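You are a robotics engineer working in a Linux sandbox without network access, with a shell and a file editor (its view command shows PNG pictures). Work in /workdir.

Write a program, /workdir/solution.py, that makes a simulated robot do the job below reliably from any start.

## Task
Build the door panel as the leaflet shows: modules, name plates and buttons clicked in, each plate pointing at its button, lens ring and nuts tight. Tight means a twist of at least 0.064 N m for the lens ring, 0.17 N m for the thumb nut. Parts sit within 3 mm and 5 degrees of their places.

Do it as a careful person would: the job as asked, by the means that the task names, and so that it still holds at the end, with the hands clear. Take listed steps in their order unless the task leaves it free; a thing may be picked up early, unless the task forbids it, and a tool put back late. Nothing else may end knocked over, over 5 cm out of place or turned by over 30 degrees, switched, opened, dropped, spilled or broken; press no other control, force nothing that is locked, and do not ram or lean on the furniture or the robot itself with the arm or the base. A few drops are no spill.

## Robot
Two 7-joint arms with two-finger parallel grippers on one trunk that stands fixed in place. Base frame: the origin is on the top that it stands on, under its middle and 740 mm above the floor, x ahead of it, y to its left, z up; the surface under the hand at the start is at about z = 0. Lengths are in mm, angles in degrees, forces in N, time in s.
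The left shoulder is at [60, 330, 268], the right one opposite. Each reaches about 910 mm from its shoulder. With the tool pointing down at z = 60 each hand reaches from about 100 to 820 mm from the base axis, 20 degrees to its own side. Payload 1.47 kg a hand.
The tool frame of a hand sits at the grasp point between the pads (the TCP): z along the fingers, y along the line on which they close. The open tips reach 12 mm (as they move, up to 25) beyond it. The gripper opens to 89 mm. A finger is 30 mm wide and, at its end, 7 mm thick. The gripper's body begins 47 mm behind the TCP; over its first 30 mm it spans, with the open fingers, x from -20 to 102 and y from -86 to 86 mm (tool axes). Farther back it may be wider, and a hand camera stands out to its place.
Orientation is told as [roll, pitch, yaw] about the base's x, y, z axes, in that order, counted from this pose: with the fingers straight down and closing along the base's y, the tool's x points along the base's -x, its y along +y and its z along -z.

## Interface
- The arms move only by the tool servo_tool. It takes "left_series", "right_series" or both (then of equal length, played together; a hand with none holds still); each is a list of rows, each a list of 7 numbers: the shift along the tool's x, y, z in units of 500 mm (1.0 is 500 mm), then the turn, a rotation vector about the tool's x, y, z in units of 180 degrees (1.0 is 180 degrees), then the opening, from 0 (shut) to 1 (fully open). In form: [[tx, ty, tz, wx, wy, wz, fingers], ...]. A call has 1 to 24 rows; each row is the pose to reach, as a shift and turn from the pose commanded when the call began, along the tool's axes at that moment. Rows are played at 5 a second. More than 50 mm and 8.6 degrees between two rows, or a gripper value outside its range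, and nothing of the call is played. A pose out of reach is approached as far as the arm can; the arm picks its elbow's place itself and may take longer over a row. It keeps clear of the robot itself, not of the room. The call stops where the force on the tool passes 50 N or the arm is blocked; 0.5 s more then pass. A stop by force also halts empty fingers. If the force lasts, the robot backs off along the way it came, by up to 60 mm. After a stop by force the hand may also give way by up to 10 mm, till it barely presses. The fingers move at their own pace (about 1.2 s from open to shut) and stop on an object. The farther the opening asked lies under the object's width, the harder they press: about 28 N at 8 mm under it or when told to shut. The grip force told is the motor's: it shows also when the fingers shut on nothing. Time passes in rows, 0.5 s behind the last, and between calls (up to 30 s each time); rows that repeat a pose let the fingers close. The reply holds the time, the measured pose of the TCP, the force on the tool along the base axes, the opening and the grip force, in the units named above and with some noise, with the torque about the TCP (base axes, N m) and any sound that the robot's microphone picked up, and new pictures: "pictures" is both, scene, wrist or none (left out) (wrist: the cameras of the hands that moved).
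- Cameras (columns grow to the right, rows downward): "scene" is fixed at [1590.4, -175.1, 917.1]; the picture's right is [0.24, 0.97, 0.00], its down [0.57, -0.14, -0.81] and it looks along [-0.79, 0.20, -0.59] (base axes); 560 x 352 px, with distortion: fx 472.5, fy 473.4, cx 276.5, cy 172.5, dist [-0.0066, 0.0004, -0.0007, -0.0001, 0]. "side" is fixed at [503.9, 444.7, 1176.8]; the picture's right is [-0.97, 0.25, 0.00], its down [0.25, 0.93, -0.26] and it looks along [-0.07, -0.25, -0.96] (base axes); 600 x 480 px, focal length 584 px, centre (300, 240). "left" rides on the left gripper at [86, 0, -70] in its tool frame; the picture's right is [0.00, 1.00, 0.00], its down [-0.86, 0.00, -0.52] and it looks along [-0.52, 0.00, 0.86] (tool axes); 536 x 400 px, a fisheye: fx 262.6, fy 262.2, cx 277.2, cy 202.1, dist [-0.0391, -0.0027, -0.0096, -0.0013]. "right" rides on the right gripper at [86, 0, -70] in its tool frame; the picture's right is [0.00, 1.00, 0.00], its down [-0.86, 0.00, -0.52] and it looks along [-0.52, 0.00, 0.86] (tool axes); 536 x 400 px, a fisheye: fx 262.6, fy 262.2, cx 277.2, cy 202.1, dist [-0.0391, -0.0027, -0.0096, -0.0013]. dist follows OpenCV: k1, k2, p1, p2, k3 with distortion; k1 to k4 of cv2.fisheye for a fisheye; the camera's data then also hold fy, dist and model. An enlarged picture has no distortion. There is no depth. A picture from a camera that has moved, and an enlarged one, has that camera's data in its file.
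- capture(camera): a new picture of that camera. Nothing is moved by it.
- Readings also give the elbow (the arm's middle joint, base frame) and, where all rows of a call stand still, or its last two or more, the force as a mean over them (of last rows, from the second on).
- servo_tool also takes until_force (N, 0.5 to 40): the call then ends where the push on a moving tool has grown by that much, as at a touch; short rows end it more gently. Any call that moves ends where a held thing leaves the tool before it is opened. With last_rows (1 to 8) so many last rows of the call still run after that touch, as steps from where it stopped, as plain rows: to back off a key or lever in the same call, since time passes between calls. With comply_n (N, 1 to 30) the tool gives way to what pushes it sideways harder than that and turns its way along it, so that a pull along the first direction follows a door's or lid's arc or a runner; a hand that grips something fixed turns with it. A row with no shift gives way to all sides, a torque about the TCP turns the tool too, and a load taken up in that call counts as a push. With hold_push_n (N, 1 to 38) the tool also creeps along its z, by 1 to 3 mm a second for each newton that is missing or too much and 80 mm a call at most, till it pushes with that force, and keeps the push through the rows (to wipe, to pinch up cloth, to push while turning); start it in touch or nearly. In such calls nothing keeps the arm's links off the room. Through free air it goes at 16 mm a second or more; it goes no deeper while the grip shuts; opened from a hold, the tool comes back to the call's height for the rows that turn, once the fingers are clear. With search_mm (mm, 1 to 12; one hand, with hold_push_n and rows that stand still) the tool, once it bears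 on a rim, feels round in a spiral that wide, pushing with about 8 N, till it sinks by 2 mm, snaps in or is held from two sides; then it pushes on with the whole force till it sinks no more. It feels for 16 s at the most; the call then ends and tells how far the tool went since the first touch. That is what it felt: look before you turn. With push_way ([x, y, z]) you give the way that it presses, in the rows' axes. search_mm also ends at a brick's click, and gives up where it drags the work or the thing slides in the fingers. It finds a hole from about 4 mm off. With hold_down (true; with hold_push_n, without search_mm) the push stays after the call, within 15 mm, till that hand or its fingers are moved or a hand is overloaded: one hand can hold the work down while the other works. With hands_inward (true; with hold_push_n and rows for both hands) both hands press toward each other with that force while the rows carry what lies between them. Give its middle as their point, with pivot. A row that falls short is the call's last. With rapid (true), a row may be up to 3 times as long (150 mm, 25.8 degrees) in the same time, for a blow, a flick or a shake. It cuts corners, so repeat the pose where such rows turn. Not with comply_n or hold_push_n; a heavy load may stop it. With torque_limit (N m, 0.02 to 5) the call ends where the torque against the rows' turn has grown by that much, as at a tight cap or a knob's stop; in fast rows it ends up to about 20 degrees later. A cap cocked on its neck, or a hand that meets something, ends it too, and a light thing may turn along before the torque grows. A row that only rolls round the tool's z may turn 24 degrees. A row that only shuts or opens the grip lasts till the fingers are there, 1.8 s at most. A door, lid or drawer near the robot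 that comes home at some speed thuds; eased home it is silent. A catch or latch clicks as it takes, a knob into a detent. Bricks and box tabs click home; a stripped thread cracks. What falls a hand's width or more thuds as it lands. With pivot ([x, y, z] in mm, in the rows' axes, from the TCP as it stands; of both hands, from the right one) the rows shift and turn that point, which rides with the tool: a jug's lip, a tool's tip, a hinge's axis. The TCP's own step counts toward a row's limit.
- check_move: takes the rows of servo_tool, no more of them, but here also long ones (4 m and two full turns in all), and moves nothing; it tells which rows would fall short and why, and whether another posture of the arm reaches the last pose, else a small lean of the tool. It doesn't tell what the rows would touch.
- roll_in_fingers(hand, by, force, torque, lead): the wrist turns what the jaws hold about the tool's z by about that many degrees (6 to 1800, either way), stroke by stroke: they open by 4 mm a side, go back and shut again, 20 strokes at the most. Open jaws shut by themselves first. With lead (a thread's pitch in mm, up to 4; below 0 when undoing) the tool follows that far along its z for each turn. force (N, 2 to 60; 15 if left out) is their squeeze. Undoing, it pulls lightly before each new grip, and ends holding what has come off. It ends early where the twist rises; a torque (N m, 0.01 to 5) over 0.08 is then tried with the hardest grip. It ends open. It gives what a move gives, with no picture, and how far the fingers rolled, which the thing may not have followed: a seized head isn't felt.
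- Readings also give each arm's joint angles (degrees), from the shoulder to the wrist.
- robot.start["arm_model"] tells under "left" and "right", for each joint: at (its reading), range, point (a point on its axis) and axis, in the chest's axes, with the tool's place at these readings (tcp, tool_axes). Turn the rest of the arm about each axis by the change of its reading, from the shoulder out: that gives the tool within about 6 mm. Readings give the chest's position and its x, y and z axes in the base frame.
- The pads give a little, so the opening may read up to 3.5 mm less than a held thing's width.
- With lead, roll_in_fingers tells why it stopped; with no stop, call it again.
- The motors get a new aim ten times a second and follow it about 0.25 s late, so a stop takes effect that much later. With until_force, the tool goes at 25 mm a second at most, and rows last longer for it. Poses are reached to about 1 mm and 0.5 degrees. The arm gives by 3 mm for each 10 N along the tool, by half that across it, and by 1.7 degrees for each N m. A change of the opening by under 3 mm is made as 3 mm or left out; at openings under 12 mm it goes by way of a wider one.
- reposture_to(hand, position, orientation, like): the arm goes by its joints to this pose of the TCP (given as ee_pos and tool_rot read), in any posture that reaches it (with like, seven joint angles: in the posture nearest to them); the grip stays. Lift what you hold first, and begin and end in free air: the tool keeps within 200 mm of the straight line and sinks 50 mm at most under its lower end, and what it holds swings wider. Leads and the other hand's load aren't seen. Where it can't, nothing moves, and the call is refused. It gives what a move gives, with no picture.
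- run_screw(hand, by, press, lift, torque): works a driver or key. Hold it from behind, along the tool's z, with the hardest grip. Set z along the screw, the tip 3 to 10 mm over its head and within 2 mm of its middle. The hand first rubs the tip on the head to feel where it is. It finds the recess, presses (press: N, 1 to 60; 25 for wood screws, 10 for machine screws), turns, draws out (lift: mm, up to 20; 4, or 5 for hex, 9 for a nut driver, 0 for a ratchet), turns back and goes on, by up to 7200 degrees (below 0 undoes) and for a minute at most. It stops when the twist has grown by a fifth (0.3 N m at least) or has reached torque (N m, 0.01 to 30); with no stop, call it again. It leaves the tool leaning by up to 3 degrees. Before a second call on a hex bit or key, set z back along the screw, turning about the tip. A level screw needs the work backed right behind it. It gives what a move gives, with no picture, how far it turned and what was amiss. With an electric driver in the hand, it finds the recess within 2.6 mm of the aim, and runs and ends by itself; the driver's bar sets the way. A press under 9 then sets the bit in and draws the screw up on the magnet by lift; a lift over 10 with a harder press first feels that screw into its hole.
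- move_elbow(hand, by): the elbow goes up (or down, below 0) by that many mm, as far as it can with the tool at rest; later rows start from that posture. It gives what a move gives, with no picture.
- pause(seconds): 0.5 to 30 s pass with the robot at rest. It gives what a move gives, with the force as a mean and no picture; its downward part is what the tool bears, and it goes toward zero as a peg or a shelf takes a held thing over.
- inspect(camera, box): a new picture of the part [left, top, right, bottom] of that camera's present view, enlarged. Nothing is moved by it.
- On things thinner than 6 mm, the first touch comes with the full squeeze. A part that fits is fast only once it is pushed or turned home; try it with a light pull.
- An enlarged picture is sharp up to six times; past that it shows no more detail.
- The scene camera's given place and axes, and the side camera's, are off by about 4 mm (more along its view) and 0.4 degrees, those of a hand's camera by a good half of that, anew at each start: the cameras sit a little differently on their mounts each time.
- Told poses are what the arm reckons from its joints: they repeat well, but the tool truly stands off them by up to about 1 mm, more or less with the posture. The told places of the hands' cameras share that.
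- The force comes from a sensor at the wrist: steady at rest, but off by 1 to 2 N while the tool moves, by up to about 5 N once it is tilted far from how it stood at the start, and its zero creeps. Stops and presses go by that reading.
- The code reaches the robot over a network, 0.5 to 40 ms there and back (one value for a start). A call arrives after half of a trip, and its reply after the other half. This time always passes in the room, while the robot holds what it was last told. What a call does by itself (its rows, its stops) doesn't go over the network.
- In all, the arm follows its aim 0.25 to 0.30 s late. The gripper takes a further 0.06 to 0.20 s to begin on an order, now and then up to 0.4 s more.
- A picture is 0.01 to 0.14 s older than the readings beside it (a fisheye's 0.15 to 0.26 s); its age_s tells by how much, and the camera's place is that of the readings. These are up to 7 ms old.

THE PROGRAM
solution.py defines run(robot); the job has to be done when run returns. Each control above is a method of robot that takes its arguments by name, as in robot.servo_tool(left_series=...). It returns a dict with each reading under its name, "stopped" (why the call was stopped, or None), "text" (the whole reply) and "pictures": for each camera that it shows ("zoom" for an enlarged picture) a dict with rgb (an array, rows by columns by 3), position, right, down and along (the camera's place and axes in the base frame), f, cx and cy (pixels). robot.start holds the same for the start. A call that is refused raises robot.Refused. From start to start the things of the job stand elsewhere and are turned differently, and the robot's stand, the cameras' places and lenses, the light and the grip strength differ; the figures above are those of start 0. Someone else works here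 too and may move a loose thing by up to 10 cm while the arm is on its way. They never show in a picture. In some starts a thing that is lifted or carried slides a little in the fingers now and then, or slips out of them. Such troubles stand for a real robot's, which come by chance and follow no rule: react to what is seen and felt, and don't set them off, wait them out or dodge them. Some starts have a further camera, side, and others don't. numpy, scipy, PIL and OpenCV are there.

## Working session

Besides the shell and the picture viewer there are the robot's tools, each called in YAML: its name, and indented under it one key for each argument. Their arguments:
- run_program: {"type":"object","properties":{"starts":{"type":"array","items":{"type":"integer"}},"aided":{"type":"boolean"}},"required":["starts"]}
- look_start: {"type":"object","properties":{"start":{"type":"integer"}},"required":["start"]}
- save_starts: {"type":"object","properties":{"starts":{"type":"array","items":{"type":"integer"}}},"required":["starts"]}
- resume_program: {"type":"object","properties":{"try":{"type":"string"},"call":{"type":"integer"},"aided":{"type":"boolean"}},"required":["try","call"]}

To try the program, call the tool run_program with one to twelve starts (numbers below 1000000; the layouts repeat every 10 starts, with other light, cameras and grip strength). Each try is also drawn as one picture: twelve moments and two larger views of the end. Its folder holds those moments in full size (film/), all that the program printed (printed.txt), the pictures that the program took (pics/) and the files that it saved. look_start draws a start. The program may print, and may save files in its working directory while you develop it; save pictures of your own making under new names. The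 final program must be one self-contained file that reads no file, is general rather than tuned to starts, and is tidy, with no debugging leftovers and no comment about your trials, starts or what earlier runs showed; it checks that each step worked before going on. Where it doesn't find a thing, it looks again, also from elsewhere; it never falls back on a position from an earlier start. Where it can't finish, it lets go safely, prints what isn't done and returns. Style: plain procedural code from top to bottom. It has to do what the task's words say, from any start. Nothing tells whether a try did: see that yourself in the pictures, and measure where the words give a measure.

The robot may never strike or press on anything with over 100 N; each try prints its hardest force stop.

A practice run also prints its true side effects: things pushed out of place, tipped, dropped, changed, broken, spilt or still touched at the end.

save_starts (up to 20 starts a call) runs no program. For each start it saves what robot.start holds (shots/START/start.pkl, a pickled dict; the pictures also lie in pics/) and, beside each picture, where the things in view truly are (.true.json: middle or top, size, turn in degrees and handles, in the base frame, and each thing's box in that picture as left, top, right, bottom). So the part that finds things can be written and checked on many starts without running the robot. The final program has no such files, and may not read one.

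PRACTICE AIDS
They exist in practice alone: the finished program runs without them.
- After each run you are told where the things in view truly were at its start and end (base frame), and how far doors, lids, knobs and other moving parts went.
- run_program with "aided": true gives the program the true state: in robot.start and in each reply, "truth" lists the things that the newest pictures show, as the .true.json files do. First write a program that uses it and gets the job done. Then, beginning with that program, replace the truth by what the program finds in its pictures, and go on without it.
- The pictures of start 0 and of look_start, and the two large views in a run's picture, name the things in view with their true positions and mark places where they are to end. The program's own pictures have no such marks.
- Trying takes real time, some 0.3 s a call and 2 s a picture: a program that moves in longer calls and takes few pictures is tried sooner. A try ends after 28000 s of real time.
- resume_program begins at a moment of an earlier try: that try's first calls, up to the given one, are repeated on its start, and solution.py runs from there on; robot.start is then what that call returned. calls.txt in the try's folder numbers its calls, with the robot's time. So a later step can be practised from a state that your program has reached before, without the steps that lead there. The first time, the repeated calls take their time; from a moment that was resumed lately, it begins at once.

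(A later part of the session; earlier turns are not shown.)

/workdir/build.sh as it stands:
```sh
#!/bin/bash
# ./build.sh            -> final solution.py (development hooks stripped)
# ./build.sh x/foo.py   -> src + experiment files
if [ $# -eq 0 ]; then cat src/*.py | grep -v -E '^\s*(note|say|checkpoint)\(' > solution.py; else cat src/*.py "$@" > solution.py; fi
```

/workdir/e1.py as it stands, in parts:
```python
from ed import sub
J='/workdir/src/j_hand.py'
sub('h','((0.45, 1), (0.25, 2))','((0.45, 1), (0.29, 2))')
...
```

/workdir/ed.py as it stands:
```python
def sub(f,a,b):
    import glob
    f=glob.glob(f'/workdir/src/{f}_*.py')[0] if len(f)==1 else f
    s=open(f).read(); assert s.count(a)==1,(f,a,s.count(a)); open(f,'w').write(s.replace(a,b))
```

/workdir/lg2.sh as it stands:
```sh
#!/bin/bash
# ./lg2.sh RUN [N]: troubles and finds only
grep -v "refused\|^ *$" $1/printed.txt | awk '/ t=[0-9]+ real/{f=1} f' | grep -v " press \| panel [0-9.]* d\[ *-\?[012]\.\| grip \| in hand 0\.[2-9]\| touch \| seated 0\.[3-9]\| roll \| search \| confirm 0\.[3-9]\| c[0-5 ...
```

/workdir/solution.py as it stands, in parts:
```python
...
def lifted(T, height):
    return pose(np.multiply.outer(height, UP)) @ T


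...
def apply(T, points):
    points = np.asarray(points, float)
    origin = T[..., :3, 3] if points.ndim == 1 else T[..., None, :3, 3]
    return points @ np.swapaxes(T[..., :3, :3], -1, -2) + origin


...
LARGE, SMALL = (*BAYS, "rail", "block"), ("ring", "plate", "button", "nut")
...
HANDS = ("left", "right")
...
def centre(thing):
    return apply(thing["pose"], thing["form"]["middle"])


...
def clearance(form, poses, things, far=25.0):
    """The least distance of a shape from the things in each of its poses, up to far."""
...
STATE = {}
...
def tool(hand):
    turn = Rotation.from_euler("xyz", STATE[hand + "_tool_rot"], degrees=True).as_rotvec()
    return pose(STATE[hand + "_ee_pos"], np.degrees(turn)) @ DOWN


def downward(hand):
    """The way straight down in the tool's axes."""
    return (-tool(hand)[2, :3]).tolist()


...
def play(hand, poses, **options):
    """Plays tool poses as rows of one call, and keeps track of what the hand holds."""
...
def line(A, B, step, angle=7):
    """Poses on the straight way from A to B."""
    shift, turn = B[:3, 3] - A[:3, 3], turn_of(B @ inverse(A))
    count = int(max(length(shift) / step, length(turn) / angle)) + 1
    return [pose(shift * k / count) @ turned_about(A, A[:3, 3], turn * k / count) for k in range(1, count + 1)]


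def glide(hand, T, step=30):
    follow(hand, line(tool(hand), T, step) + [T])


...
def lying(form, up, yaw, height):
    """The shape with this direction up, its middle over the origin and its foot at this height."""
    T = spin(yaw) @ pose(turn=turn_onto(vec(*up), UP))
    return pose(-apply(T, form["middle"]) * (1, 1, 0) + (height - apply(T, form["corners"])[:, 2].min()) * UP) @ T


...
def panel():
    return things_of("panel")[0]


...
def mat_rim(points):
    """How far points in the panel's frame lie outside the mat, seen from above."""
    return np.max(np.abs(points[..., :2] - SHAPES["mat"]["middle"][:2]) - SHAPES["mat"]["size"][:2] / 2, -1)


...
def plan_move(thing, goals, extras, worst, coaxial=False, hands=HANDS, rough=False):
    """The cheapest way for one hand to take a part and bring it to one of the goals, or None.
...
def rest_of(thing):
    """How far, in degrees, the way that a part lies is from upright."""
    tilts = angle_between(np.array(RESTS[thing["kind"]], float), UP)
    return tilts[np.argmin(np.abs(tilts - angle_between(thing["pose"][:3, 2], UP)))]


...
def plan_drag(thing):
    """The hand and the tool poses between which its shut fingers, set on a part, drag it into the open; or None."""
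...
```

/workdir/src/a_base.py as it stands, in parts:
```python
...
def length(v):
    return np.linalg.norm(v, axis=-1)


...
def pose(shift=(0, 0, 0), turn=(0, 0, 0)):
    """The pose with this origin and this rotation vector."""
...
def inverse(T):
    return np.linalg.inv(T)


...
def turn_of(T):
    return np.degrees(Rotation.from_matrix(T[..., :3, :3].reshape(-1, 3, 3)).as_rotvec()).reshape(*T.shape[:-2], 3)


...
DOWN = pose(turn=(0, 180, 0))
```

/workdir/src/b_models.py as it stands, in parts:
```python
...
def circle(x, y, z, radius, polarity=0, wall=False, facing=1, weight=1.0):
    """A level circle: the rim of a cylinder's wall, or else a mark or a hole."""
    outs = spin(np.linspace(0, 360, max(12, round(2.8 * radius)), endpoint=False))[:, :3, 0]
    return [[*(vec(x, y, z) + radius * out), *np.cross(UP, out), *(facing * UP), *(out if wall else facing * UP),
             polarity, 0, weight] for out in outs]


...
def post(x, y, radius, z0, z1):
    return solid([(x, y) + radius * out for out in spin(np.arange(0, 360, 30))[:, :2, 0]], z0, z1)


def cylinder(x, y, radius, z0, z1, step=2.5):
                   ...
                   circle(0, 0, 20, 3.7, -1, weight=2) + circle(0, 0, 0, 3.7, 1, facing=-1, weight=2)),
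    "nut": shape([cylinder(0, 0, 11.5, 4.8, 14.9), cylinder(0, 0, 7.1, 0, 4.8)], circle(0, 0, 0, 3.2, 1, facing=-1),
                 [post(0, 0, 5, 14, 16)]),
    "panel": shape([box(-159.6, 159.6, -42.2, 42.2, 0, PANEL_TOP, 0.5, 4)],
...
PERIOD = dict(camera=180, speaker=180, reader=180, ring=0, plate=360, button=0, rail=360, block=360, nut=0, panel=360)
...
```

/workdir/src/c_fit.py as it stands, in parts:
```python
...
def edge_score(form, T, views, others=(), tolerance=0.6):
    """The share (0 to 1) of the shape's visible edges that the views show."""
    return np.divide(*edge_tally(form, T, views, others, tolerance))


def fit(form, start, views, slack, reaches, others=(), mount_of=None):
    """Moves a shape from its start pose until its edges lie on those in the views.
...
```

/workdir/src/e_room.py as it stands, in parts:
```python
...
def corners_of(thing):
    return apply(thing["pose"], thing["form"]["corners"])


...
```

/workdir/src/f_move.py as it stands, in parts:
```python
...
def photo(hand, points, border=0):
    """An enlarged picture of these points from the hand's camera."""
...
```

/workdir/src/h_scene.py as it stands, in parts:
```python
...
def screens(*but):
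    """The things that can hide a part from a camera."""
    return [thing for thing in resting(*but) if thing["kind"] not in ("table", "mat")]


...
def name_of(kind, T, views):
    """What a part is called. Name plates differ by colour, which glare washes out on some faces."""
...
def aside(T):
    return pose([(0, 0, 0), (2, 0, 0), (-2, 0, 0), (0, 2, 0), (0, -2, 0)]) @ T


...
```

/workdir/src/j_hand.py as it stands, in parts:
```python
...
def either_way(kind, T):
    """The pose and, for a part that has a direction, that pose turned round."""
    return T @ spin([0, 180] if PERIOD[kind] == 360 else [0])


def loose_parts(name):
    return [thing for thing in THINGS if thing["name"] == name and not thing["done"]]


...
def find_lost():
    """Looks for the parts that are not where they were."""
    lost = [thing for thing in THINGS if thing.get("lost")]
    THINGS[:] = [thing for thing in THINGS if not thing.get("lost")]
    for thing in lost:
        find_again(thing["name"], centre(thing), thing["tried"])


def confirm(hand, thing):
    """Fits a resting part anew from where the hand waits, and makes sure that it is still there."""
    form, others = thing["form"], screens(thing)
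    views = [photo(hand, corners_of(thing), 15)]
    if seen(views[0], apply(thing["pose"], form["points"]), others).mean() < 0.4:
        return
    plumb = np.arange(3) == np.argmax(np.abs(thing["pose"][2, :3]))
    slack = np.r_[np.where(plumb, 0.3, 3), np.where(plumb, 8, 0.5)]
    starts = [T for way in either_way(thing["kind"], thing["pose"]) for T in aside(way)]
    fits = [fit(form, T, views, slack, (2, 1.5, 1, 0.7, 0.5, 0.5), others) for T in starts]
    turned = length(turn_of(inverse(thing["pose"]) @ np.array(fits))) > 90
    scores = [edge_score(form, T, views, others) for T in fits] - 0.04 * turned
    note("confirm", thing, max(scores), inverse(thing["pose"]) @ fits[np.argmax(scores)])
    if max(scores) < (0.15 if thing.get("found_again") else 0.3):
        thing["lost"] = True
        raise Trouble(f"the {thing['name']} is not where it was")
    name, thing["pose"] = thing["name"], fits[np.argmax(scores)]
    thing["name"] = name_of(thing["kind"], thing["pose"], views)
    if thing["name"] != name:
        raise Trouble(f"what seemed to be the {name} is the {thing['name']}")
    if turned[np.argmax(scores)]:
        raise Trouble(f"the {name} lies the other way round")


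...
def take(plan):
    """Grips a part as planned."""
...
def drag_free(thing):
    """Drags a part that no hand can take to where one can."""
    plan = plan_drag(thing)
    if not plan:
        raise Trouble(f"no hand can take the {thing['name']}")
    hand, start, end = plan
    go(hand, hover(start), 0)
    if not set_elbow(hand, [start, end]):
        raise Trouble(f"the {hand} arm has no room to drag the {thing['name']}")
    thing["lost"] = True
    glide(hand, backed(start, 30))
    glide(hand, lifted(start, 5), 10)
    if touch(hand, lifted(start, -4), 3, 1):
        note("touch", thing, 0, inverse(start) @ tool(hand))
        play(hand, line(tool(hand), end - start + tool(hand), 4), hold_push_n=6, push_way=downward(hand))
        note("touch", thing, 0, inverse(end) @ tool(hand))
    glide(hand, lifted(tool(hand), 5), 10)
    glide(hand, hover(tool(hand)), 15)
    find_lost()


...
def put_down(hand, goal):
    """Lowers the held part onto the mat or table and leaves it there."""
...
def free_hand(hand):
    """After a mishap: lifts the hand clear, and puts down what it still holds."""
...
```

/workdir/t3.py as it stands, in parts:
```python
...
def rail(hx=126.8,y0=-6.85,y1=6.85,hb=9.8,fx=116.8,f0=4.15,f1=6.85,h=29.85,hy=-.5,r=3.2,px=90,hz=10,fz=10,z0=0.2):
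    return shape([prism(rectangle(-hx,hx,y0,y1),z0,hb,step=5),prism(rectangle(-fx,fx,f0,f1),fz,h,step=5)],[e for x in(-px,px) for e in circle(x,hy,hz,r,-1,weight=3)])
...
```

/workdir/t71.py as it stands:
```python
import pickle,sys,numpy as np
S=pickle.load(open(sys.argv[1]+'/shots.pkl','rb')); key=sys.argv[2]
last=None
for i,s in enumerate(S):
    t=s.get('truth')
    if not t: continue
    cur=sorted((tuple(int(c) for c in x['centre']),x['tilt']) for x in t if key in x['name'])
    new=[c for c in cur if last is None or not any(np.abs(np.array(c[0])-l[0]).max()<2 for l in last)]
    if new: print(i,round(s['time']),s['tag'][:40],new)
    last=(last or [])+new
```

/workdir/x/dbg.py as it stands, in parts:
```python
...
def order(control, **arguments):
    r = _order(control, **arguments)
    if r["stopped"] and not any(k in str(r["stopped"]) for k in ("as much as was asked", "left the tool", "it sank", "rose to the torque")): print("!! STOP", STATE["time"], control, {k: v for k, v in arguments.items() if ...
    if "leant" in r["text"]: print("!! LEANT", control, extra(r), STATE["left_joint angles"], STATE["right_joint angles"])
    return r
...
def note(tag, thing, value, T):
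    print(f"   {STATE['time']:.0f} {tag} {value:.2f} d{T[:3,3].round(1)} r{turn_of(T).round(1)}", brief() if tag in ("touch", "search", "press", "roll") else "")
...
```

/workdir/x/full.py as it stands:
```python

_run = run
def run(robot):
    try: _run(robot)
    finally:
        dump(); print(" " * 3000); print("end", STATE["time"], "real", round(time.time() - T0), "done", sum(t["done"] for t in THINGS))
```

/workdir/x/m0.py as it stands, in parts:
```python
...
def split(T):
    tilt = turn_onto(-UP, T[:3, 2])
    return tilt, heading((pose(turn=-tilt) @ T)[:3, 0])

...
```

```bash
cd /workdir && python3 - <<'E'
from ed import sub
sub('b','circle(0, 0, 0, 3.2, 1, facing=-1),\n                 [post(0, 0, 5, 14, 16)]),','\n                 circle(0, 0, 0, 3.2, facing=-1, weight=2), [post(0, 0, 5, 14, 16)]),')
sub('b','cylinder(0, 0, 7.1, 0, 4.8)], \n','cylinder(0, 0, 7.1, 0, 4.8)],\n')
sub('/workdir/src/j_hand.py','''    starts = [T for way in either_way(thing["kind"], thing["pose"]) for T in aside(way)]
    fits = [fit(form, T, views, slack, (2, 1.5, 1, 0.7, 0.5, 0.5), others) for T in starts]
    turned = length(turn_of(inverse(thing["pose"]) @ np.array(fits))) > 90
    scores = [edge_score(form, T, views, others) for T in fits] - 0.04 * turned
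''','''    over = thing["pose"] @ pose(form["middle"]) @ DOWN @ pose(-form["middle"])
    starts = [T for way in (either_way(kind, thing["pose"]) if PERIOD[kind] else (thing["pose"], over)) for T in aside(way)]
    fits = np.array([fit(form, T, views, slack, (2, 1.5, 1, 0.7, 0.5, 0.5), others) for T in starts])
    turned = length(turn_of(inverse(thing["pose"]) @ fits)) > 90
    faint = (kind == "nut") & (fits[:, 2, 2] < -0.7)  # a nut on its dome shows few of its edges
    scores = [edge_score(form, T, views, others) for T in fits] - 0.04 * turned + 0.08 * faint
''')
sub('/workdir/src/j_hand.py','''    form, others = thing["form"], screens(thing)
    views = [photo(hand, corners_of(thing), 15)]''','''    kind, form, others = thing["kind"], thing["form"], screens(thing)
    views = [photo(hand, corners_of(thing), 15)]''')
sub('/workdir/src/j_hand.py','name_of(thing["kind"], thing["pose"], views)\n    if thing["name"] != name','name_of(kind, thing["pose"], views)\n    if thing["name"] != name')
E
sed -n '/def confirm/,/def grip/p' src/j_hand.py; grep -n '"nut"' -A2 src/b_models.py | head; python3 t71.py runs/040_start139 rail; ./lg2.sh runs/040_start139 60
```

```text
def confirm(hand, thing):
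    """Fits a resting part anew from where the hand waits, and makes sure that it is still there."""
    kind, form, others = thing["kind"], thing["form"], screens(thing)
    views = [photo(hand, corners_of(thing), 15)]
    if seen(views[0], apply(thing["pose"], form["points"]), others).mean() < 0.4:
        return
    plumb = np.arange(3) == np.argmax(np.abs(thing["pose"][2, :3]))
    slack = np.r_[np.where(plumb, 0.3, 3), np.where(plumb, 8, 0.5)]
    over = thing["pose"] @ pose(form["middle"]) @ DOWN @ pose(-form["middle"])
    starts = [T for way in (either_way(kind, thing["pose"]) if PERIOD[kind] else (thing["pose"], over)) for T in aside(way)]
    fits = np.array([fit(form, T, views, slack, (2, 1.5, 1, 0.7, 0.5, 0.5), others) for T in starts])
    turned = length(turn_of(inverse(thing["pose"]) @ fits)) > 90
    faint = (kind == "nut") & (fits[:, 2, 2] < -0.7)  # a nut on its dome shows few of its edges
    scores = [edge_score(form, T, views, others) for T in fits] - 0.04 * turned + 0.08 * faint
    note("confirm", thing, max(scores), inverse(thing["pose"]) @ fits[np.argmax(scores)])
    if max(scores) < (0.15 if thing.get("found_again") else 0.3):
        thing["lost"] = True
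        raise Trouble(f"the {thing['name']} is not where it was")
    name, thing["pose"] = thing["name"], fits[np.argmax(scores)]
    thing["name"] = name_of(kind, thing["pose"], views)
    if thing["name"] != name:
        raise Trouble(f"what seemed to be the {name} is the {thing['name']}")
    if turned[np.argmax(scores)]:
        raise Trouble(f"the {name} lies the other way round")


def grip(hand, thing, hold, width, spare=10, run_up=30):
146:    "nut": shape([cylinder(0, 0, 11.5, 4.8, 14.9), cylinder(0, 0, 7.1, 0, 4.8)],
147-                 circle(0, 0, 0, 3.2, facing=-1, weight=2), [post(0, 0, 5, 14, 16)]),
148-    "panel": shape([box(-159.6, 159.6, -42.2, 42.2, 0, PANEL_TOP, 0.5, 4)],
--
182:LARGE, SMALL = (*BAYS, "rail", "block"), ("ring", "plate", "button", "nut")
0 16 overview<<genexpr><overviews [((494, 0, 23), 0), ((634, 16, 20), 7)]
97 834 overview<<genexpr><overviews [((514, 19, 12), 118)]
103 887 measure<set_in<bring [((449, -45, 83), 1)]
105 898 seat_view<check_seat<bring [((449, -47, 53), 0)]
119 1020 overview<<genexpr><overviews [((516, 21, 12), 118)]
124 1078 overview<<genexpr><overviews [((517, 23, 12), 118)]
136 1194 overview<<genexpr><overviews [((519, 25, 12), 118)]
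148 1310 overview<<genexpr><overviews [((521, 27, 12), 118)]
153 1365 overview<<genexpr><overviews [((505, 11, 23), 0)]
159 1428 measure<set_in<bring [((399, -95, 83), 0)]
161 1438 seat_view<check_seat<bring [((400, -96, 53), 0)]
!! STOP 335.7 servo_tool {} heard: snap | stops so far: 1, the hardest at 50 N | stopped in row 2 (right hand): the force on 
rail: the rail slipped out of the fingers
 862 rail 0.39 d[505.9 10.6 19.3] r[ 53.3 128.1 74.9] 
 986 rail 0.48 d[506.8 11.4 19.3] r[ 53.5 128. 74.8] 
 1050 rail 0.46 d[507.9 12.2 19.3] r[ 53.3 128.1 74.9] 
 1104 rail 0.45 d[508.9 13.8 19.3] r[ 53.4 128. 74.8] 
 1164 rail 0.46 d[509.7 15.1 19.3] r[ 53.5 128. 74.8] 
rail: no hand can take the rail
 1221 rail 0.46 d[510.8 15.8 19.3] r[ 53.4 128. 74.8] 
 1282 rail 0.49 d[511.9 17.1 19.3] r[ 53.5 128. 74.8] 
 1336 rail 0.46 d[512.8 18.2 19.3] r[ 53.6 127.9 74.7] 
 1392 rail 0.42 d[505. 11.5 8. ] r[ 0. 0. 134.3] 
rail: no hand can take the rail
nut: the nut slipped out of the fingers
 1799 nut 0.51 d[364.6 152.9 8. ] r[ -0. -0. 123.1] 
end 2011.5 real 3451 done 16
```

```bash
cd /workdir && python3 - <<'E'
from ed import sub
sub('/workdir/src/j_hand.py','''        play(hand, line(tool(hand), end - start + tool(hand), 4), hold_push_n=6, push_way=downward(hand))
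        note("touch", thing, 0, inverse(end) @ tool(hand))
''','''        for _ in range(3):  # slowly, so that the fingers stay on a part that rolls over
            play(hand, line(tool(hand), (end - start) / 3 + tool(hand), 1), hold_push_n=6, push_way=downward(hand))
            note("touch", thing, 0, inverse(start) @ tool(hand))
''')
E
cat > x/roof.py <<'E'


def tilt_truth(tag):
    order("capture", camera="scene")
    print(tag, "TRUTH", [(np.round(x["centre"]).astype(int).tolist(), x["tilt"]) for x in STATE.get("truth") or [] if "rail" in x["name"]])
_find_parts = find_parts
def find_parts(names, *a): return _find_parts([n for n in names if n.split()[-1] in LARGE], *a)
def build():
    for trial in range(3):
      try:
        for h in HANDS: free_hand(h)
        find_lost()
        rails = loose_parts("rail"); rail = min(rails, key=lambda t: rest_of(t) * 10 + length(centre(t) - centre(panel())) / 1000 * (-1) ** trial)
        rail["tried"] = []
        if trial == 1:
            spots = [panel()["pose"] @ pose((x, y, -8)) for x in (-150, 0, 150) for y in (130, 160, 200)]
        else:
            spots = [panel()["pose"] @ pose((x, y, 0)) for x in (-200, -100, 0, 100, 200) for y in (-100, -140)]
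        goals = np.array([S @ lying(rail["form"], (0, np.sin(np.radians(54)), np.cos(np.radians(54))), yaw, 0) for S in spots for yaw in range(0, 360, 15)])
        rims = mat_rim(apply(inverse(panel()["pose"]) @ goals, rail["form"]["corners"]))
        goals = goals[(clearance(rail["form"], goals, screens(rail), 60) > 30) & ((rims.max(1) < -10) | (rims.min(1) > 10))]
        plan = plan_move(rail, goals, 0, 25) if len(goals) else None
        if not plan: print("no plan", trial, len(goals)); continue
        take(plan); glide(plan["hand"], lifted(tool(plan["hand"]), 70)); put_down(plan["hand"], plan["goal"])
        rail["lost"] = True; tilt_truth(f"trial {trial} laid"); find_lost()
        for k in range(2):
            bad = [t for t in loose_parts("rail") if rest_of(t) > 100]
            if not bad: break
            p = plan_drag(bad[0])
            if p: print("drag", p[0], "way", (inverse(bad[0]["pose"])[:3, :3] @ (p[2] - p[1])[:3, 3]).round(), "tool", (inverse(bad[0]["pose"]) @ p[1])[:3].round(1).T.tolist())
            drag_free(bad[0]); tilt_truth(f"trial {trial} dragged {k}")
      except Trouble as t: print("TROUBLE", t)
E
./build.sh x/dbg.py x/roof.py x/full.py && python3 -c "import ast;ast.parse(open('solution.py').read())"
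```

```text
(no output)
```

run_program:
  starts: [140,141,143,146,147,149]
  aided: true

```text
start 140: the program ran to its end; ended at 474 s after 325 calls; force stops 0; side effects: none; picture: runs/041_start140/film.png
truly, at the start (base frame, mm): side rail middle [494.0, 70.0, 23.0], turned 135.0 degrees; end block middle [174.0, 449.0, 10.0], turned -173.0 degrees; side rail middle [603.0, 110.0, 20.0], turned 147.0 degrees; end block middle [403.0, 329.0, 10.0], turned -125.0 degrees; camera module middle [550.0, -263.0, 24.0], turned -177.0 degrees; speaker module middle [724.0, -294.0, 19.0], turned 144.0 degrees; reader module middle [625.0, -130.0, 23.0], turned 138.0 degrees; lens ring middle [718.0, -204.0, 14.0], turned 111.0 degrees; white name plate middle [146.0, 178.0, 16.0], turned 90.0 degrees; call button middle [300.0, 153.0, 16.0], turned 153.0 degrees; yellow name plate middle [237.0, 131.0, 16.0], turned 135.0 degrees; call button middle [244.0, 186.0, 16.0], turned 96.0 degrees; green name plate middle [85.0, 6.0, 8.0], turned 23.0 degrees; call button middle [167.0, 259.0, 16.0], turned -46.0 degrees; thumb nut middle [211.0, 317.0, 16.0], turned -88.0 degrees; thumb nut middle [236.0, 356.0, 16.0], turned 149.0 degrees
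truly, at the end (base frame, mm): side rail middle [480.0, 53.0, 15.0], turned 135.0 degrees; end block middle [174.0, 449.0, 10.0], turned -173.0 degrees; side rail middle [531.0, 108.0, 12.0], turned 136.0 degrees; end block middle [403.0, 329.0, 10.0], turned -125.0 degrees; camera module middle [550.0, -264.0, 24.0], turned -177.0 degrees; speaker module middle [724.0, -294.0, 19.0], turned 144.0 degrees; reader module middle [625.0, -130.0, 23.0], turned 138.0 degrees; lens ring middle [719.0, -204.0, 14.0], turned 111.0 degrees; white name plate middle [146.0, 177.0, 16.0], turned 90.0 degrees; call button middle [300.0, 153.0, 16.0], turned 153.0 degrees; yellow name plate middle [237.0, 131.0, 16.0], turned 135.0 degrees; call button middle [244.0, 186.0, 16.0], turned 96.0 degrees; green name plate middle [85.0, 6.0, 8.0], turned 23.0 degrees; call button middle [167.0, 259.0, 16.0], turned -46.0 degrees; thumb nut middle [211.0, 317.0, 16.0], turned -88.0 degrees; thumb nut middle [236.0, 356.0, 16.0], turned 149.0 degrees
                                                                                                                                                                                                                                                                                                                                                                                                                                                                                                                                                                                                                                                                                                                                                                                                                                                                                                                                                                                                                                                                                                                                                                                                                                                                                                                                                                                                     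                                                                                                                                                                                                                                                                                                                                                                                                                                                                                                                                                                                                                                                                                                                                                                                                                                                                                                                                                                                                                                                                                                                                                                    
end 473.9 real 781 done 0

start 141: the program ran to its end; ended at 442 s after 303 calls; force stops 0; side effects: none; picture: runs/041_start141/film.png
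truly, at the start (base frame, mm): side rail middle [494.0, 70.0, 23.0], turned 135.0 degrees; end block middle [410.0, 304.0, 16.0], turned 123.0 degrees; side rail middle [610.0, 72.0, 23.0], turned -26.0 degrees; end block middle [291.0, 303.0, 18.0], turned 135.0 degrees; camera module middle [580.0, -191.0, 26.0], turned 135.0 degrees; speaker module middle [500.0, -300.0, 15.0], turned 2.0 degrees; reader module middle [641.0, -119.0, 23.0], turned -149.0 degrees; lens ring middle [701.0, -214.0, 14.0], turned -59.0 degrees; white name plate middle [65.0, 210.0, 9.0], turned 65.0 degrees; call button middle [290.0, 167.0, 16.0], turned 42.0 degrees; yellow name plate middle [237.0, 131.0, 16.0], turned 135.0 degrees; call button middle [242.0, 257.0, 16.0], turned -54.0 degrees; green name plate middle [194.0, 173.0, 16.0], turned 135.0 degrees; call button middle [151.0, 269.0, 16.0], turned -112.0 degrees; thumb nut middle [228.0, 313.0, 16.0], turned -117.0 degrees; thumb nut middle [258.0, 415.0, 11.0], turned -141.0 degrees
truly, at the end (base frame, mm): side rail middle [435.0, 149.0, 15.0], turned 135.0 degrees; end block middle [410.0, 304.0, 16.0], turned 123.0 degrees; side rail middle [610.0, 71.0, 23.0], turned -26.0 degrees; end block middle [291.0, 303.0, 18.0], turned 135.0 degrees; camera module middle [580.0, -191.0, 26.0], turned 135.0 degrees; speaker module middle [500.0, -300.0, 15.0], turned 2.0 degrees; reader module middle [641.0, -119.0, 23.0], turned -149.0 degrees; lens ring middle [701.0, -214.0, 14.0], turned -59.0 degrees; white name plate middle [65.0, 210.0, 9.0], turned 65.0 degrees; call button middle [290.0, 167.0, 16.0], turned 42.0 degrees; yellow name plate middle [237.0, 131.0, 16.0], turned 135.0 degrees; call button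 middle [243.0, 257.0, 16.0], turned -54.0 degrees; green name plate middle [194.0, 173.0, 16.0], turned 135.0 degrees; call button middle [151.0, 269.0, 16.0], turned -112.0 degrees; thumb nut middle [228.0, 313.0, 16.0], turned -117.0 degrees; thumb nut middle [258.0, 415.0, 11.0], turned -141.0 degrees
                                                                                                                                                                                                                                                                                                                                                                                                                                                                                                                                                                                                                                                                                                                                                                                                                                                                                                                                                                                                                                                                                                                                                                                                                                                                                                                                                                                                                                                                                                                                                                                                                                                                                                                                                                                                                                                                                                                                                                                                                                                                                                                                                                             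                                                                                                                                                                                                                                                                                                                                                                                            
end 442.1 real 715 done 0

start 143: the program ran to its end; ended at 327 s after 213 calls; force stops 0; side effects: none; picture: runs/041_start143/film.png
truly, at the start (base frame, mm): side rail middle [582.0, 101.0, 15.0], turned 139.0 degrees; end block middle [247.0, 413.0, 10.0], turned 46.0 degrees; side rail middle [482.0, 53.0, 23.0], turned 107.0 degrees; end block middle [412.0, 227.0, 16.0], turned 124.0 degrees; camera module middle [552.0, -286.0, 26.0], turned 154.0 degrees; speaker module middle [592.0, -369.0, 21.0], turned -137.0 degrees; reader module middle [645.0, -102.0, 23.0], turned -176.0 degrees; lens ring middle [671.0, -196.0, 14.0], turned -54.0 degrees; white name plate middle [53.0, 157.0, 9.0], turned 146.0 degrees; call button middle [272.0, 146.0, 16.0], turned -51.0 degrees; yellow name plate middle [202.0, 95.0, 16.0], turned 135.0 degrees; call button middle [206.0, 156.0, 16.0], turned -38.0 degrees; green name plate middle [159.0, 138.0, 16.0], turned 135.0 degrees; call button middle [160.0, 191.0, 16.0], turned -155.0 degrees; thumb nut middle [216.0, 255.0, 16.0], turned 10.0 degrees; thumb nut middle [199.0, 354.0, 9.0], turned -68.0 degrees
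truly, at the end (base frame, mm): side rail middle [582.0, 101.0, 15.0], turned 139.0 degrees; end block middle [247.0, 413.0, 10.0], turned 46.0 degrees; side rail middle [322.0, 183.0, 18.0], turned 150.0 degrees; end block middle [412.0, 227.0, 16.0], turned 124.0 degrees; camera module middle [552.0, -286.0, 26.0], turned 154.0 degrees; speaker module middle [592.0, -369.0, 21.0], turned -137.0 degrees; reader module middle [645.0, -102.0, 23.0], turned -176.0 degrees; lens ring middle [671.0, -196.0, 14.0], turned -54.0 degrees; white name plate middle [53.0, 157.0, 9.0], turned 146.0 degrees; call button middle [272.0, 146.0, 16.0], turned -51.0 degrees; yellow name plate middle [202.0, 95.0, 16.0], turned 135.0 degrees; call button middle [206.0, 156.0, 16.0], turned -38.0 degrees; green name plate middle [159.0, 138.0, 16.0], turned 135.0 degrees; call button middle [160.0, 191.0, 16.0], turned -155.0 degrees; thumb nut middle [216.0, 255.0, 16.0], turned 10.0 degrees; thumb nut middle [199.0, 354.0, 9.0], turned -68.0 degrees
                                                                                                                                                                                                                                                                                                                                                                                                                                                                                                                                                                                                                                                                                                                                                                                                                                                                                                                                                                                                                                                                                                                                                                                                                                                                                                                                                                                                   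                                                                                                                                                                                                                                                                                                                                                                                                                                                                                                                                                                                                                                                                                                                                                                                                                                                                                                                                                                                                                                                                                                                                                                      
end 327.2 real 576 done 0

start 146: the program ran to its end; ended at 800 s after 533 calls; force stops 0; side effects: none; picture: runs/041_start146/film.png
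truly, at the start (base frame, mm): side rail middle [333.0, 146.0, 23.0], turned 138.0 degrees; end block middle [350.0, 321.0, 10.0], turned -137.0 degrees; side rail middle [641.0, -44.0, 23.0], turned -76.0 degrees; end block middle [500.0, 155.0, 13.0], turned -146.0 degrees; camera module middle [458.0, -393.0, 18.0], turned -147.0 degrees; speaker module middle [791.0, -363.0, 15.0], turned -176.0 degrees; reader module middle [640.0, -227.0, 23.0], turned 91.0 degrees; lens ring middle [728.0, -247.0, 14.0], turned 135.0 degrees; white name plate middle [139.0, 145.0, 16.0], turned -43.0 degrees; call button middle [283.0, 106.0, 16.0], turned 135.0 degrees; yellow name plate middle [237.0, 60.0, 16.0], turned 135.0 degrees; call button middle [240.0, 149.0, 16.0], turned 135.0 degrees; green name plate middle [182.0, 93.0, 16.0], turned -103.0 degrees; call button middle [180.0, 208.0, 16.0], turned -148.0 degrees; thumb nut middle [223.0, 258.0, 16.0], turned 135.0 degrees; thumb nut middle [196.0, 317.0, 8.0], turned 117.0 degrees
truly, at the end (base frame, mm): side rail middle [361.0, 154.0, 12.0], turned 151.0 degrees; end block middle [350.0, 321.0, 10.0], turned -137.0 degrees; side rail middle [575.0, -59.0, 12.0], turned 136.0 degrees; end block middle [501.0, 155.0, 13.0], turned -146.0 degrees; camera module middle [458.0, -393.0, 18.0], turned -147.0 degrees; speaker module middle [791.0, -363.0, 15.0], turned -176.0 degrees; reader module middle [640.0, -227.0, 23.0], turned 91.0 degrees; lens ring middle [729.0, -247.0, 14.0], turned 135.0 degrees; white name plate middle [139.0, 145.0, 16.0], turned -43.0 degrees; call button middle [283.0, 106.0, 16.0], turned 135.0 degrees; yellow name plate middle [237.0, 60.0, 16.0], turned 135.0 degrees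; call button middle [241.0, 149.0, 16.0], turned 135.0 degrees; green name plate middle [183.0, 93.0, 16.0], turned -103.0 degrees; call button middle [180.0, 208.0, 16.0], turned -148.0 degrees; thumb nut middle [223.0, 258.0, 16.0], turned 135.0 degrees; thumb nut middle [196.0, 317.0, 8.0], turned 117.0 degrees
                                                                                                                                                                                                                                                                                                                                                                                                                                                                                                                                                                                                                                                                                                                                                                                                                                                                                                                                                                                                                                                                                                                                                                                                                                                                                                                                                                                                                                                                                                                                                                                                                                                                                                                                                                                                                                                                                                                                                                                                                                                                                                                                                                   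                                                                                                                                                                                                                                                                                                                                                                                                     
end 800.3 real 1213 done 0

start 147: the program ran to its end; ended at 488 s after 356 calls; force stops 0; side effects: none; picture: runs/041_start147/film.png
truly, at the start (base frame, mm): side rail middle [494.0, 70.0, 23.0], turned 135.0 degrees; end block middle [444.0, 246.0, 18.0], turned -61.0 degrees; side rail middle [572.0, 110.0, 23.0], turned 112.0 degrees; end block middle [291.0, 303.0, 18.0], turned 135.0 degrees; camera module middle [580.0, -191.0, 26.0], turned 135.0 degrees; speaker module middle [635.0, -242.0, 23.0], turned -100.0 degrees; reader module middle [753.0, -88.0, 23.0], turned 122.0 degrees; lens ring middle [690.0, -161.0, 14.0], turned 45.0 degrees; white name plate middle [69.0, 124.0, 8.0], turned 36.0 degrees; call button middle [271.0, 182.0, 16.0], turned -165.0 degrees; yellow name plate middle [293.0, 141.0, 16.0], turned -70.0 degrees; call button middle [240.0, 219.0, 16.0], turned 135.0 degrees; green name plate middle [182.0, 182.0, 16.0], turned 63.0 degrees; call button middle [203.0, 291.0, 16.0], turned -154.0 degrees; thumb nut middle [221.0, 344.0, 16.0], turned 45.0 degrees; thumb nut middle [243.0, 382.0, 16.0], turned -15.0 degrees
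truly, at the end (base frame, mm): side rail middle [434.0, 150.0, 15.0], turned 136.0 degrees; end block middle [444.0, 246.0, 18.0], turned -61.0 degrees; side rail middle [381.0, -207.0, 7.0], turned 116.0 degrees; end block middle [291.0, 303.0, 18.0], turned 135.0 degrees; camera module middle [580.0, -191.0, 26.0], turned 135.0 degrees; speaker module middle [635.0, -242.0, 23.0], turned -100.0 degrees; reader module middle [753.0, -88.0, 23.0], turned 122.0 degrees; lens ring middle [690.0, -161.0, 14.0], turned 45.0 degrees; white name plate middle [69.0, 124.0, 8.0], turned 36.0 degrees; call button middle [272.0, 182.0, 16.0], turned -165.0 degrees; yellow name plate middle [293.0, 141.0, 16.0], turned -70.0 degrees; call button middle [240.0, 219.0, 16.0], turned 135.0 degrees; green name plate middle [182.0, 182.0, 16.0], turned 63.0 degrees; call button middle [203.0, 291.0, 16.0], turned -154.0 degrees; thumb nut middle [221.0, 344.0, 16.0], turned 45.0 degrees; thumb nut middle [243.0, 382.0, 16.0], turned -15.0 degrees
                                                                                                                                                                                                                                                                                                                                                                                                                                                                                                                                                                                                                                                                                                                                                                                                                                                                                                                                                                                                                                                                                                                                                                                                                                                                                                                                                                                                    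                                                                                                                                                                                                                                                                                                                                                                                                                                                                                                                                                                                                                                                                                                                                                                                                                                                                                                                                                                                                                                                                                                                                                                     
end 488.4 real 817 done 0

start 149: the program ran to its end; ended at 454 s after 295 calls; force stops 0; side effects: none; picture: runs/041_start149/film.png
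truly, at the start (base frame, mm): side rail middle [494.0, -1.0, 23.0], turned 135.0 degrees; end block middle [403.0, 152.0, 18.0], turned -58.0 degrees; side rail middle [634.0, 16.0, 20.0], turned -60.0 degrees; end block middle [375.0, 252.0, 17.0], turned 167.0 degrees; camera module middle [601.0, -272.0, 26.0], turned -95.0 degrees; speaker module middle [685.0, -437.0, 15.0], turned -50.0 degrees; reader module middle [749.0, -152.0, 23.0], turned -77.0 degrees; lens ring middle [716.0, -257.0, 14.0], turned 22.0 degrees; white name plate middle [102.0, 193.0, 12.0], turned 77.0 degrees; call button middle [285.0, 127.0, 16.0], turned -154.0 degrees; yellow name plate middle [237.0, 60.0, 16.0], turned 135.0 degrees; call button middle [220.0, 161.0, 16.0], turned -171.0 degrees; green name plate middle [103.0, -15.0, 8.0], turned -16.0 degrees; call button middle [193.0, 221.0, 16.0], turned -114.0 degrees; thumb nut middle [223.0, 258.0, 16.0], turned 135.0 degrees; thumb nut middle [207.0, 390.0, 8.0], turned 118.0 degrees
truly, at the end (base frame, mm): side rail middle [501.0, 7.0, 15.0], turned 135.0 degrees; end block middle [404.0, 152.0, 18.0], turned -58.0 degrees; side rail middle [635.0, 16.0, 20.0], turned -60.0 degrees; end block middle [375.0, 252.0, 17.0], turned 167.0 degrees; camera module middle [601.0, -272.0, 26.0], turned -95.0 degrees; speaker module middle [685.0, -437.0, 15.0], turned -50.0 degrees; reader module middle [749.0, -152.0, 23.0], turned -77.0 degrees; lens ring middle [716.0, -257.0, 14.0], turned 22.0 degrees; white name plate middle [101.0, 193.0, 12.0], turned 77.0 degrees; call button middle [285.0, 127.0, 16.0], turned -154.0 degrees; yellow name plate middle [237.0, 60.0, 16.0], turned 135.0 degrees; call button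 middle [220.0, 160.0, 16.0], turned -171.0 degrees; green name plate middle [103.0, -15.0, 8.0], turned -16.0 degrees; call button middle [193.0, 221.0, 16.0], turned -114.0 degrees; thumb nut middle [223.0, 258.0, 16.0], turned 135.0 degrees; thumb nut middle [207.0, 390.0, 8.0], turned 118.0 degrees
                                                                                                                                                                                                                                                                                                                                                                                                                                                                                                                                                                                                                                                                                                                                                                                                                                                                                                                                                                                                                                                                                                                                                                                                                                                                                                                                                                                                                                                                                                                                                                                                                                                                                                                                                                                                                                                                                                                                                                                                                                                                                                                                                                                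                                                                                                                                                                                                                                                                                                                                                                                         
end 454.4 real 741 done 0
```

```bash
cd /workdir && for d in runs/041_*; do echo == $d; grep -E "TRUTH|^drag|TROUBLE|no plan| rail 0|tumbled|STOP" $d/printed.txt | sed -E 's/ +/ /g' | cut -c1-170 | tail -n +3; done
```

```text
== runs/041_start140
TROUBLE the rail slipped out of the fingers
 258 rail 0.46 d[491. 64. 15.] r[ -41.4 -101.1 101.1] 
no plan 1 3
trial 2 laid TRUTH [([480, 53, 15], 90), ([531, 108, 12], 118)]
 323 rail 0.51 d[522.2 99.1 19.3] r[ 52.4 128.8 75.3] 
drag left way [-43. 21. 36.] tool [[-0.7, -0.4, -0.6], [0.7, -0.2, -0.7], [0.1, -0.9, 0.4], [1.2, 28.7, -13.6]]
 391 rail 0.51 d[522.7 99.1 19.3] r[ 52.3 128.8 75.3] 
trial 2 dragged 0 TRUTH [([480, 53, 15], 90), ([531, 108, 12], 118)]
drag left way [-43. 21. 36.] tool [[-0.7, -0.4, -0.6], [0.7, -0.2, -0.7], [0.1, -0.9, 0.4], [1.2, 28.7, -13.6]]
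 459 rail 0.51 d[522.2 99.4 19.3] r[ 52.3 128.8 75.3] 
trial 2 dragged 1 TRUTH [([480, 53, 15], 90), ([531, 108, 12], 118)]
== runs/041_start141
TROUBLE the rail slipped out of the fingers
 249 rail 0.45 d[498.4 68.7 8. ] r[ -0. 0. 135.1] 
no plan 1 5
trial 2 laid TRUTH [([433, 150, 12], 118), ([610, 72, 23], 0)]
 320 rail 0.43 d[424.6 141. 19.3] r[ 53.1 128.3 75. ] 
drag left way [-58. -8. -14.] tool [[-0.9, -0.3, -0.1], [0.3, -0.5, -0.8], [0.2, -0.8, 0.5], [10.0, 32.2, -11.1]]
 416 rail 0.43 d[424.5 138.4 14.2] r[ 41.7 101.4 100.8] 
trial 2 dragged 0 TRUTH [([435, 149, 15], 90), ([610, 71, 23], 0)]
== runs/041_start143
trial 0 laid TRUTH [([582, 101, 15], 0), ([322, 183, 18], 76)]
 302 rail 0.39 d[314.4 169.2 14.2] r[ 26.5 97.6 119.6] 
no plan 1 2
no plan 2 0
== runs/041_start146
trial 0 laid TRUTH [([333, 146, 23], 0), ([575, -59, 12], 118)]
 287 rail 0.40 d[567.3 -68.7 19.3] r[ 52.3 128.9 75.3] 
drag left way [-16. 28. 50.] tool [[-1.0, -0.1, -0.2], [0.3, -0.3, -0.9], [0.1, -1.0, 0.3], [0.5, 28.5, -14.0]]
 380 rail 0.44 d[566.4 -68.1 19.3] r[ 52.4 128.7 75.2] 
trial 0 dragged 0 TRUTH [([333, 146, 23], 0), ([575, -59, 12], 118)]
drag left way [-16. 28. 50.] tool [[-1.0, -0.1, -0.2], [0.3, -0.3, -0.9], [0.1, -1.0, 0.3], [0.5, 28.5, -14.0]]
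 466 rail 0.33 d[565.3 -68.2 19.3] r[ 52.4 128.8 75.3] 
trial 0 dragged 1 TRUTH [([333, 146, 23], 0), ([575, -59, 12], 118)]
no plan 1 5
trial 2 laid TRUTH [([360, 153, 12], 118), ([575, -59, 12], 118)]
 564 rail 0.49 d[354.7 142.1 19.3] r[ 36.7 139.1 81.3] 
drag left way [-16. 28. 50.] tool [[-1.0, -0.1, -0.2], [0.3, -0.3, -0.9], [0.1, -1.0, 0.3], [0.5, 28.5, -14.0]]
 638 rail 0.44 d[567. -68.7 19.3] r[ 52.4 128.8 75.3] 
trial 2 dragged 0 TRUTH [([360, 153, 12], 118), ([575, -59, 12], 118)]
drag left way [-30. -26. -45.] tool [[0.5, -0.5, -0.7], [0.9, 0.4, 0.3], [0.1, -0.8, 0.6], [-4.7, 36.7, -2.4]]
 777 rail 0.41 d[356.4 143.3 19.3] r[ 36.6 139.1 81.3] 
trial 2 dragged 1 TRUTH [([361, 154, 12], 118), ([575, -59, 12], 118)]
== runs/041_start147
trial 0 laid TRUTH [([433, 150, 12], 118), ([572, 110, 23], 0)]
 268 rail 0.47 d[424. 141.8 19.3] r[ 53.5 127.9 74.8] 
drag left way [-58. -7. -13.] tool [[-0.9, -0.3, -0.1], [0.3, -0.5, -0.8], [0.2, -0.8, 0.5], [10.0, 32.2, -11.2]]
 340 rail 0.38 d[423.5 139.6 14.6] r[ 41.6 103.7 99.8] 
trial 0 dragged 0 TRUTH [([434, 150, 15], 90), ([572, 110, 23], 0)]
trial 1 laid TRUTH [([434, 150, 15], 90), ([438, -207, 4], 118)]
 404 rail 0.50 d[ 428.2 -213.7 11.3] r[ 68. 115.8 67.7] 
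drag left way [ 29. -26. -46.] tool [[-0.5, 0.6, 0.6], [-0.9, -0.2, -0.4], [-0.1, -0.8, 0.6], [-5.0, 35.3, -5.6]]
 478 rail 0.50 d[ 367.6 -214.2 7.1] r[54.9 88.1 88.2] 
trial 1 dragged 0 TRUTH [([434, 150, 15], 90), ([381, -207, 7], 90)]
no plan 2 9
== runs/041_start149
trial 0 laid TRUTH [([502, 8, 12], 118), ([634, 16, 20], 7)]
 286 rail 0.45 d[492.6 -0.3 19.3] r[ 52.6 128.6 75.1] 
drag left way [-58. -8. -14.] tool [[0.3, -0.5, -0.8], [0.9, 0.3, 0.1], [0.2, -0.8, 0.5], [1.6, 29.5, -12.2]]
 358 rail 0.46 d[492.4 -0.7 19.3] r[ 52.8 128.4 75.1] 
trial 0 dragged 0 TRUTH [([502, 8, 12], 118), ([635, 16, 20], 7)]
drag left way [-58. -8. -14.] tool [[0.3, -0.5, -0.8], [0.9, 0.3, 0.1], [0.2, -0.8, 0.5], [1.7, 29.5, -12.2]]
 430 rail 0.35 d[489.1 -4.2 14.2] r[ 42. 102.6 100.1] 
trial 0 dragged 1 TRUTH [([501, 7, 15], 90), ([635, 16, 20], 7)]
no plan 1 5
no plan 2 0
```

```bash
cd /workdir && grep -h -A5 "^drag" runs/041_start14[1679]/printed.txt | grep -E "drag| touch" | sed -E 's/ +/ /g' | cut -c1-150 | tail -32
python3 - <<'E'
from scipy.spatial.transform import Rotation as R
import numpy as np
for r in ([41.7,101.4,100.8],[54.9,88.1,88.2],[26.5,97.6,119.6],[-41.4,-101.1,101.1]): print(R.from_rotvec(np.radians(r)).as_matrix()[2].round(2))
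E
```

```text
 419 touch 0.00 d[ -0.1 -42.8 8.4] r[ 0. 0.2 -0.1] F[-0.3, -0.3, 3.0]
 424 touch 0.00 d[ 1.1 -60.3 5.8] r[-0.3 0.1 -0.1] F[-3.8, -2.0, 4.9]
drag left way [-16. 28. 50.] tool [[-1.0, -0.1, -0.2], [0.3, -0.3, -0.9], [0.1, -1.0, 0.3], [0.5, 28.5, -14.0]]
 585 touch 0.00 d[ 0.4 -0.3 1.5] r[ 0.1 -0. 0.2] row 10 : TOUCH F[-0.4, 0.0, 0.4]
 590 touch 0.00 d[ 0.5 -21.7 2. ] r[-0. 0.1 0.2] F[-1.1, 0.6, 4.7]
 594 touch 0.00 d[ 0.2 -43.7 8.3] r[0.1 0.1 0.2] F[-0.7, 0.3, 3.5]
 599 touch 0.00 d[ 0.9 -59.3 5.8] r[-0.1 0.1 0.1] F[-5.0, -1.8, 5.9]
drag left way [-30. -26. -45.] tool [[0.5, -0.5, -0.7], [0.9, 0.4, 0.3], [0.1, -0.8, 0.6], [-4.7, 36.7, -2.4]]
 676 touch 0.00 d[ 0. -1. 3.] r[ 0. -0.1 -0.1] row 10 : TOUCH F[0.3, -0.4, 0.2]
 680 touch 0.00 d[ 10.3 -17.7 1.4] r[-0.2 -0. -0.1] F[-3.3, 2.2, 7.6]
 685 touch 0.00 d[ 20.3 -35.6 -0.6] r[-0.1 -0.2 -0.2] F[-1.0, 0.8, 3.2]
 690 touch 0.00 d[ 31.6 -54.5 5.3] r[-0.1 -0.1 0. ] F[0.1, 1.7, 3.3]
drag left way [-58. -7. -13.] tool [[-0.9, -0.3, -0.1], [0.3, -0.5, -0.8], [0.2, -0.8, 0.5], [10.0, 32.2, -11.2]]
 286 touch 0.00 d[0.7 0.2 1.7] r[-0.3 0.1 -0.4] row 10 : TOUCH F[-0.6, 0.5, -0.1]
 291 touch 0.00 d[20.4 -0.1 0.7] r[-0.1 -0. 0. ] F[-2.4, 3.4, 6.5]
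 296 touch 0.00 d[41.5 1.1 -1.9] r[-0.2 -0. 0.1] F[-3.6, 0.7, 5.0]
 300 touch 0.00 d[61.5 0.9 -2.3] r[-0.2 -0.1 -0.1] F[-3.3, 0.7, 5.7]
drag left way [ 29. -26. -46.] tool [[-0.5, 0.6, 0.6], [-0.9, -0.2, -0.4], [-0.1, -0.8, 0.6], [-5.0, 35.3, -5.6]]
 436 touch 0.00 d[-0.2 0.6 2.6] r[0.3 0. 0.1] row 10 : TOUCH F[-0.2, 0.6, 0.2]
 441 touch 0.00 d[-19.2 1.9 1.2] r[-0.1 0.2 0.1] F[0.9, -0.4, 5.9]
 446 touch 0.00 d[-37.1 0.8 -2.6] r[-0.1 0.2 -0.2] F[2.5, 0.5, 5.0]
 450 touch 0.00 d[-56.1 0.7 -6.8] r[-0.1 0.2 -0.2] F[2.9, 0.1, 6.4]
drag left way [-58. -8. -14.] tool [[0.3, -0.5, -0.8], [0.9, 0.3, 0.1], [0.2, -0.8, 0.5], [1.6, 29.5, -12.2]]
 304 touch 0.00 d[ 0.4 -1.3 2. ] r[-0.1 0.2 0.1] row 10 : TOUCH F[-0.5, -0.4, 1.1]
 308 touch 0.00 d[ -0.1 -19.9 -1.7] r[-0.2 0.1 0. ] F[-2.5, 1.3, 6.3]
 313 touch 0.00 d[ 1. -39.9 -6.1] r[-0.1 0.1 0. ] F[-2.6, 1.6, 5.6]
 318 touch 0.00 d[ 0.1 -59.5 -10. ] r[-0.2 -0. 0. ] F[-2.8, 1.5, 5.8]
drag left way [-58. -8. -14.] tool [[0.3, -0.5, -0.8], [0.9, 0.3, 0.1], [0.2, -0.8, 0.5], [1.7, 29.5, -12.2]]
 376 touch 0.00 d[ 0.2 -0.3 2.3] r[ 0.2 -0.2 -0.1] row 10 : TOUCH F[1.0, 0.0, -0.4]
 381 touch 0.00 d[ -0.3 -20.1 1.3] r[ 0.1 -0.2 -0.2] F[-2.1, 2.5, 5.4]
 386 touch 0.00 d[ -0.7 -39.7 -2.9] r[ 0.1 -0.2 -0.2] F[-2.1, 2.9, 5.7]
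 391 touch 0.00 d[ 0.2 -59.1 -6.8] r[ 0.1 -0.3 -0.3] F[-1.4, 2.8, 5.5]
[ 0.    1.   -0.01]
[ 0.  1. -0.]
[0.   0.98 0.2 ]
[ 0. -1.  0.]
```

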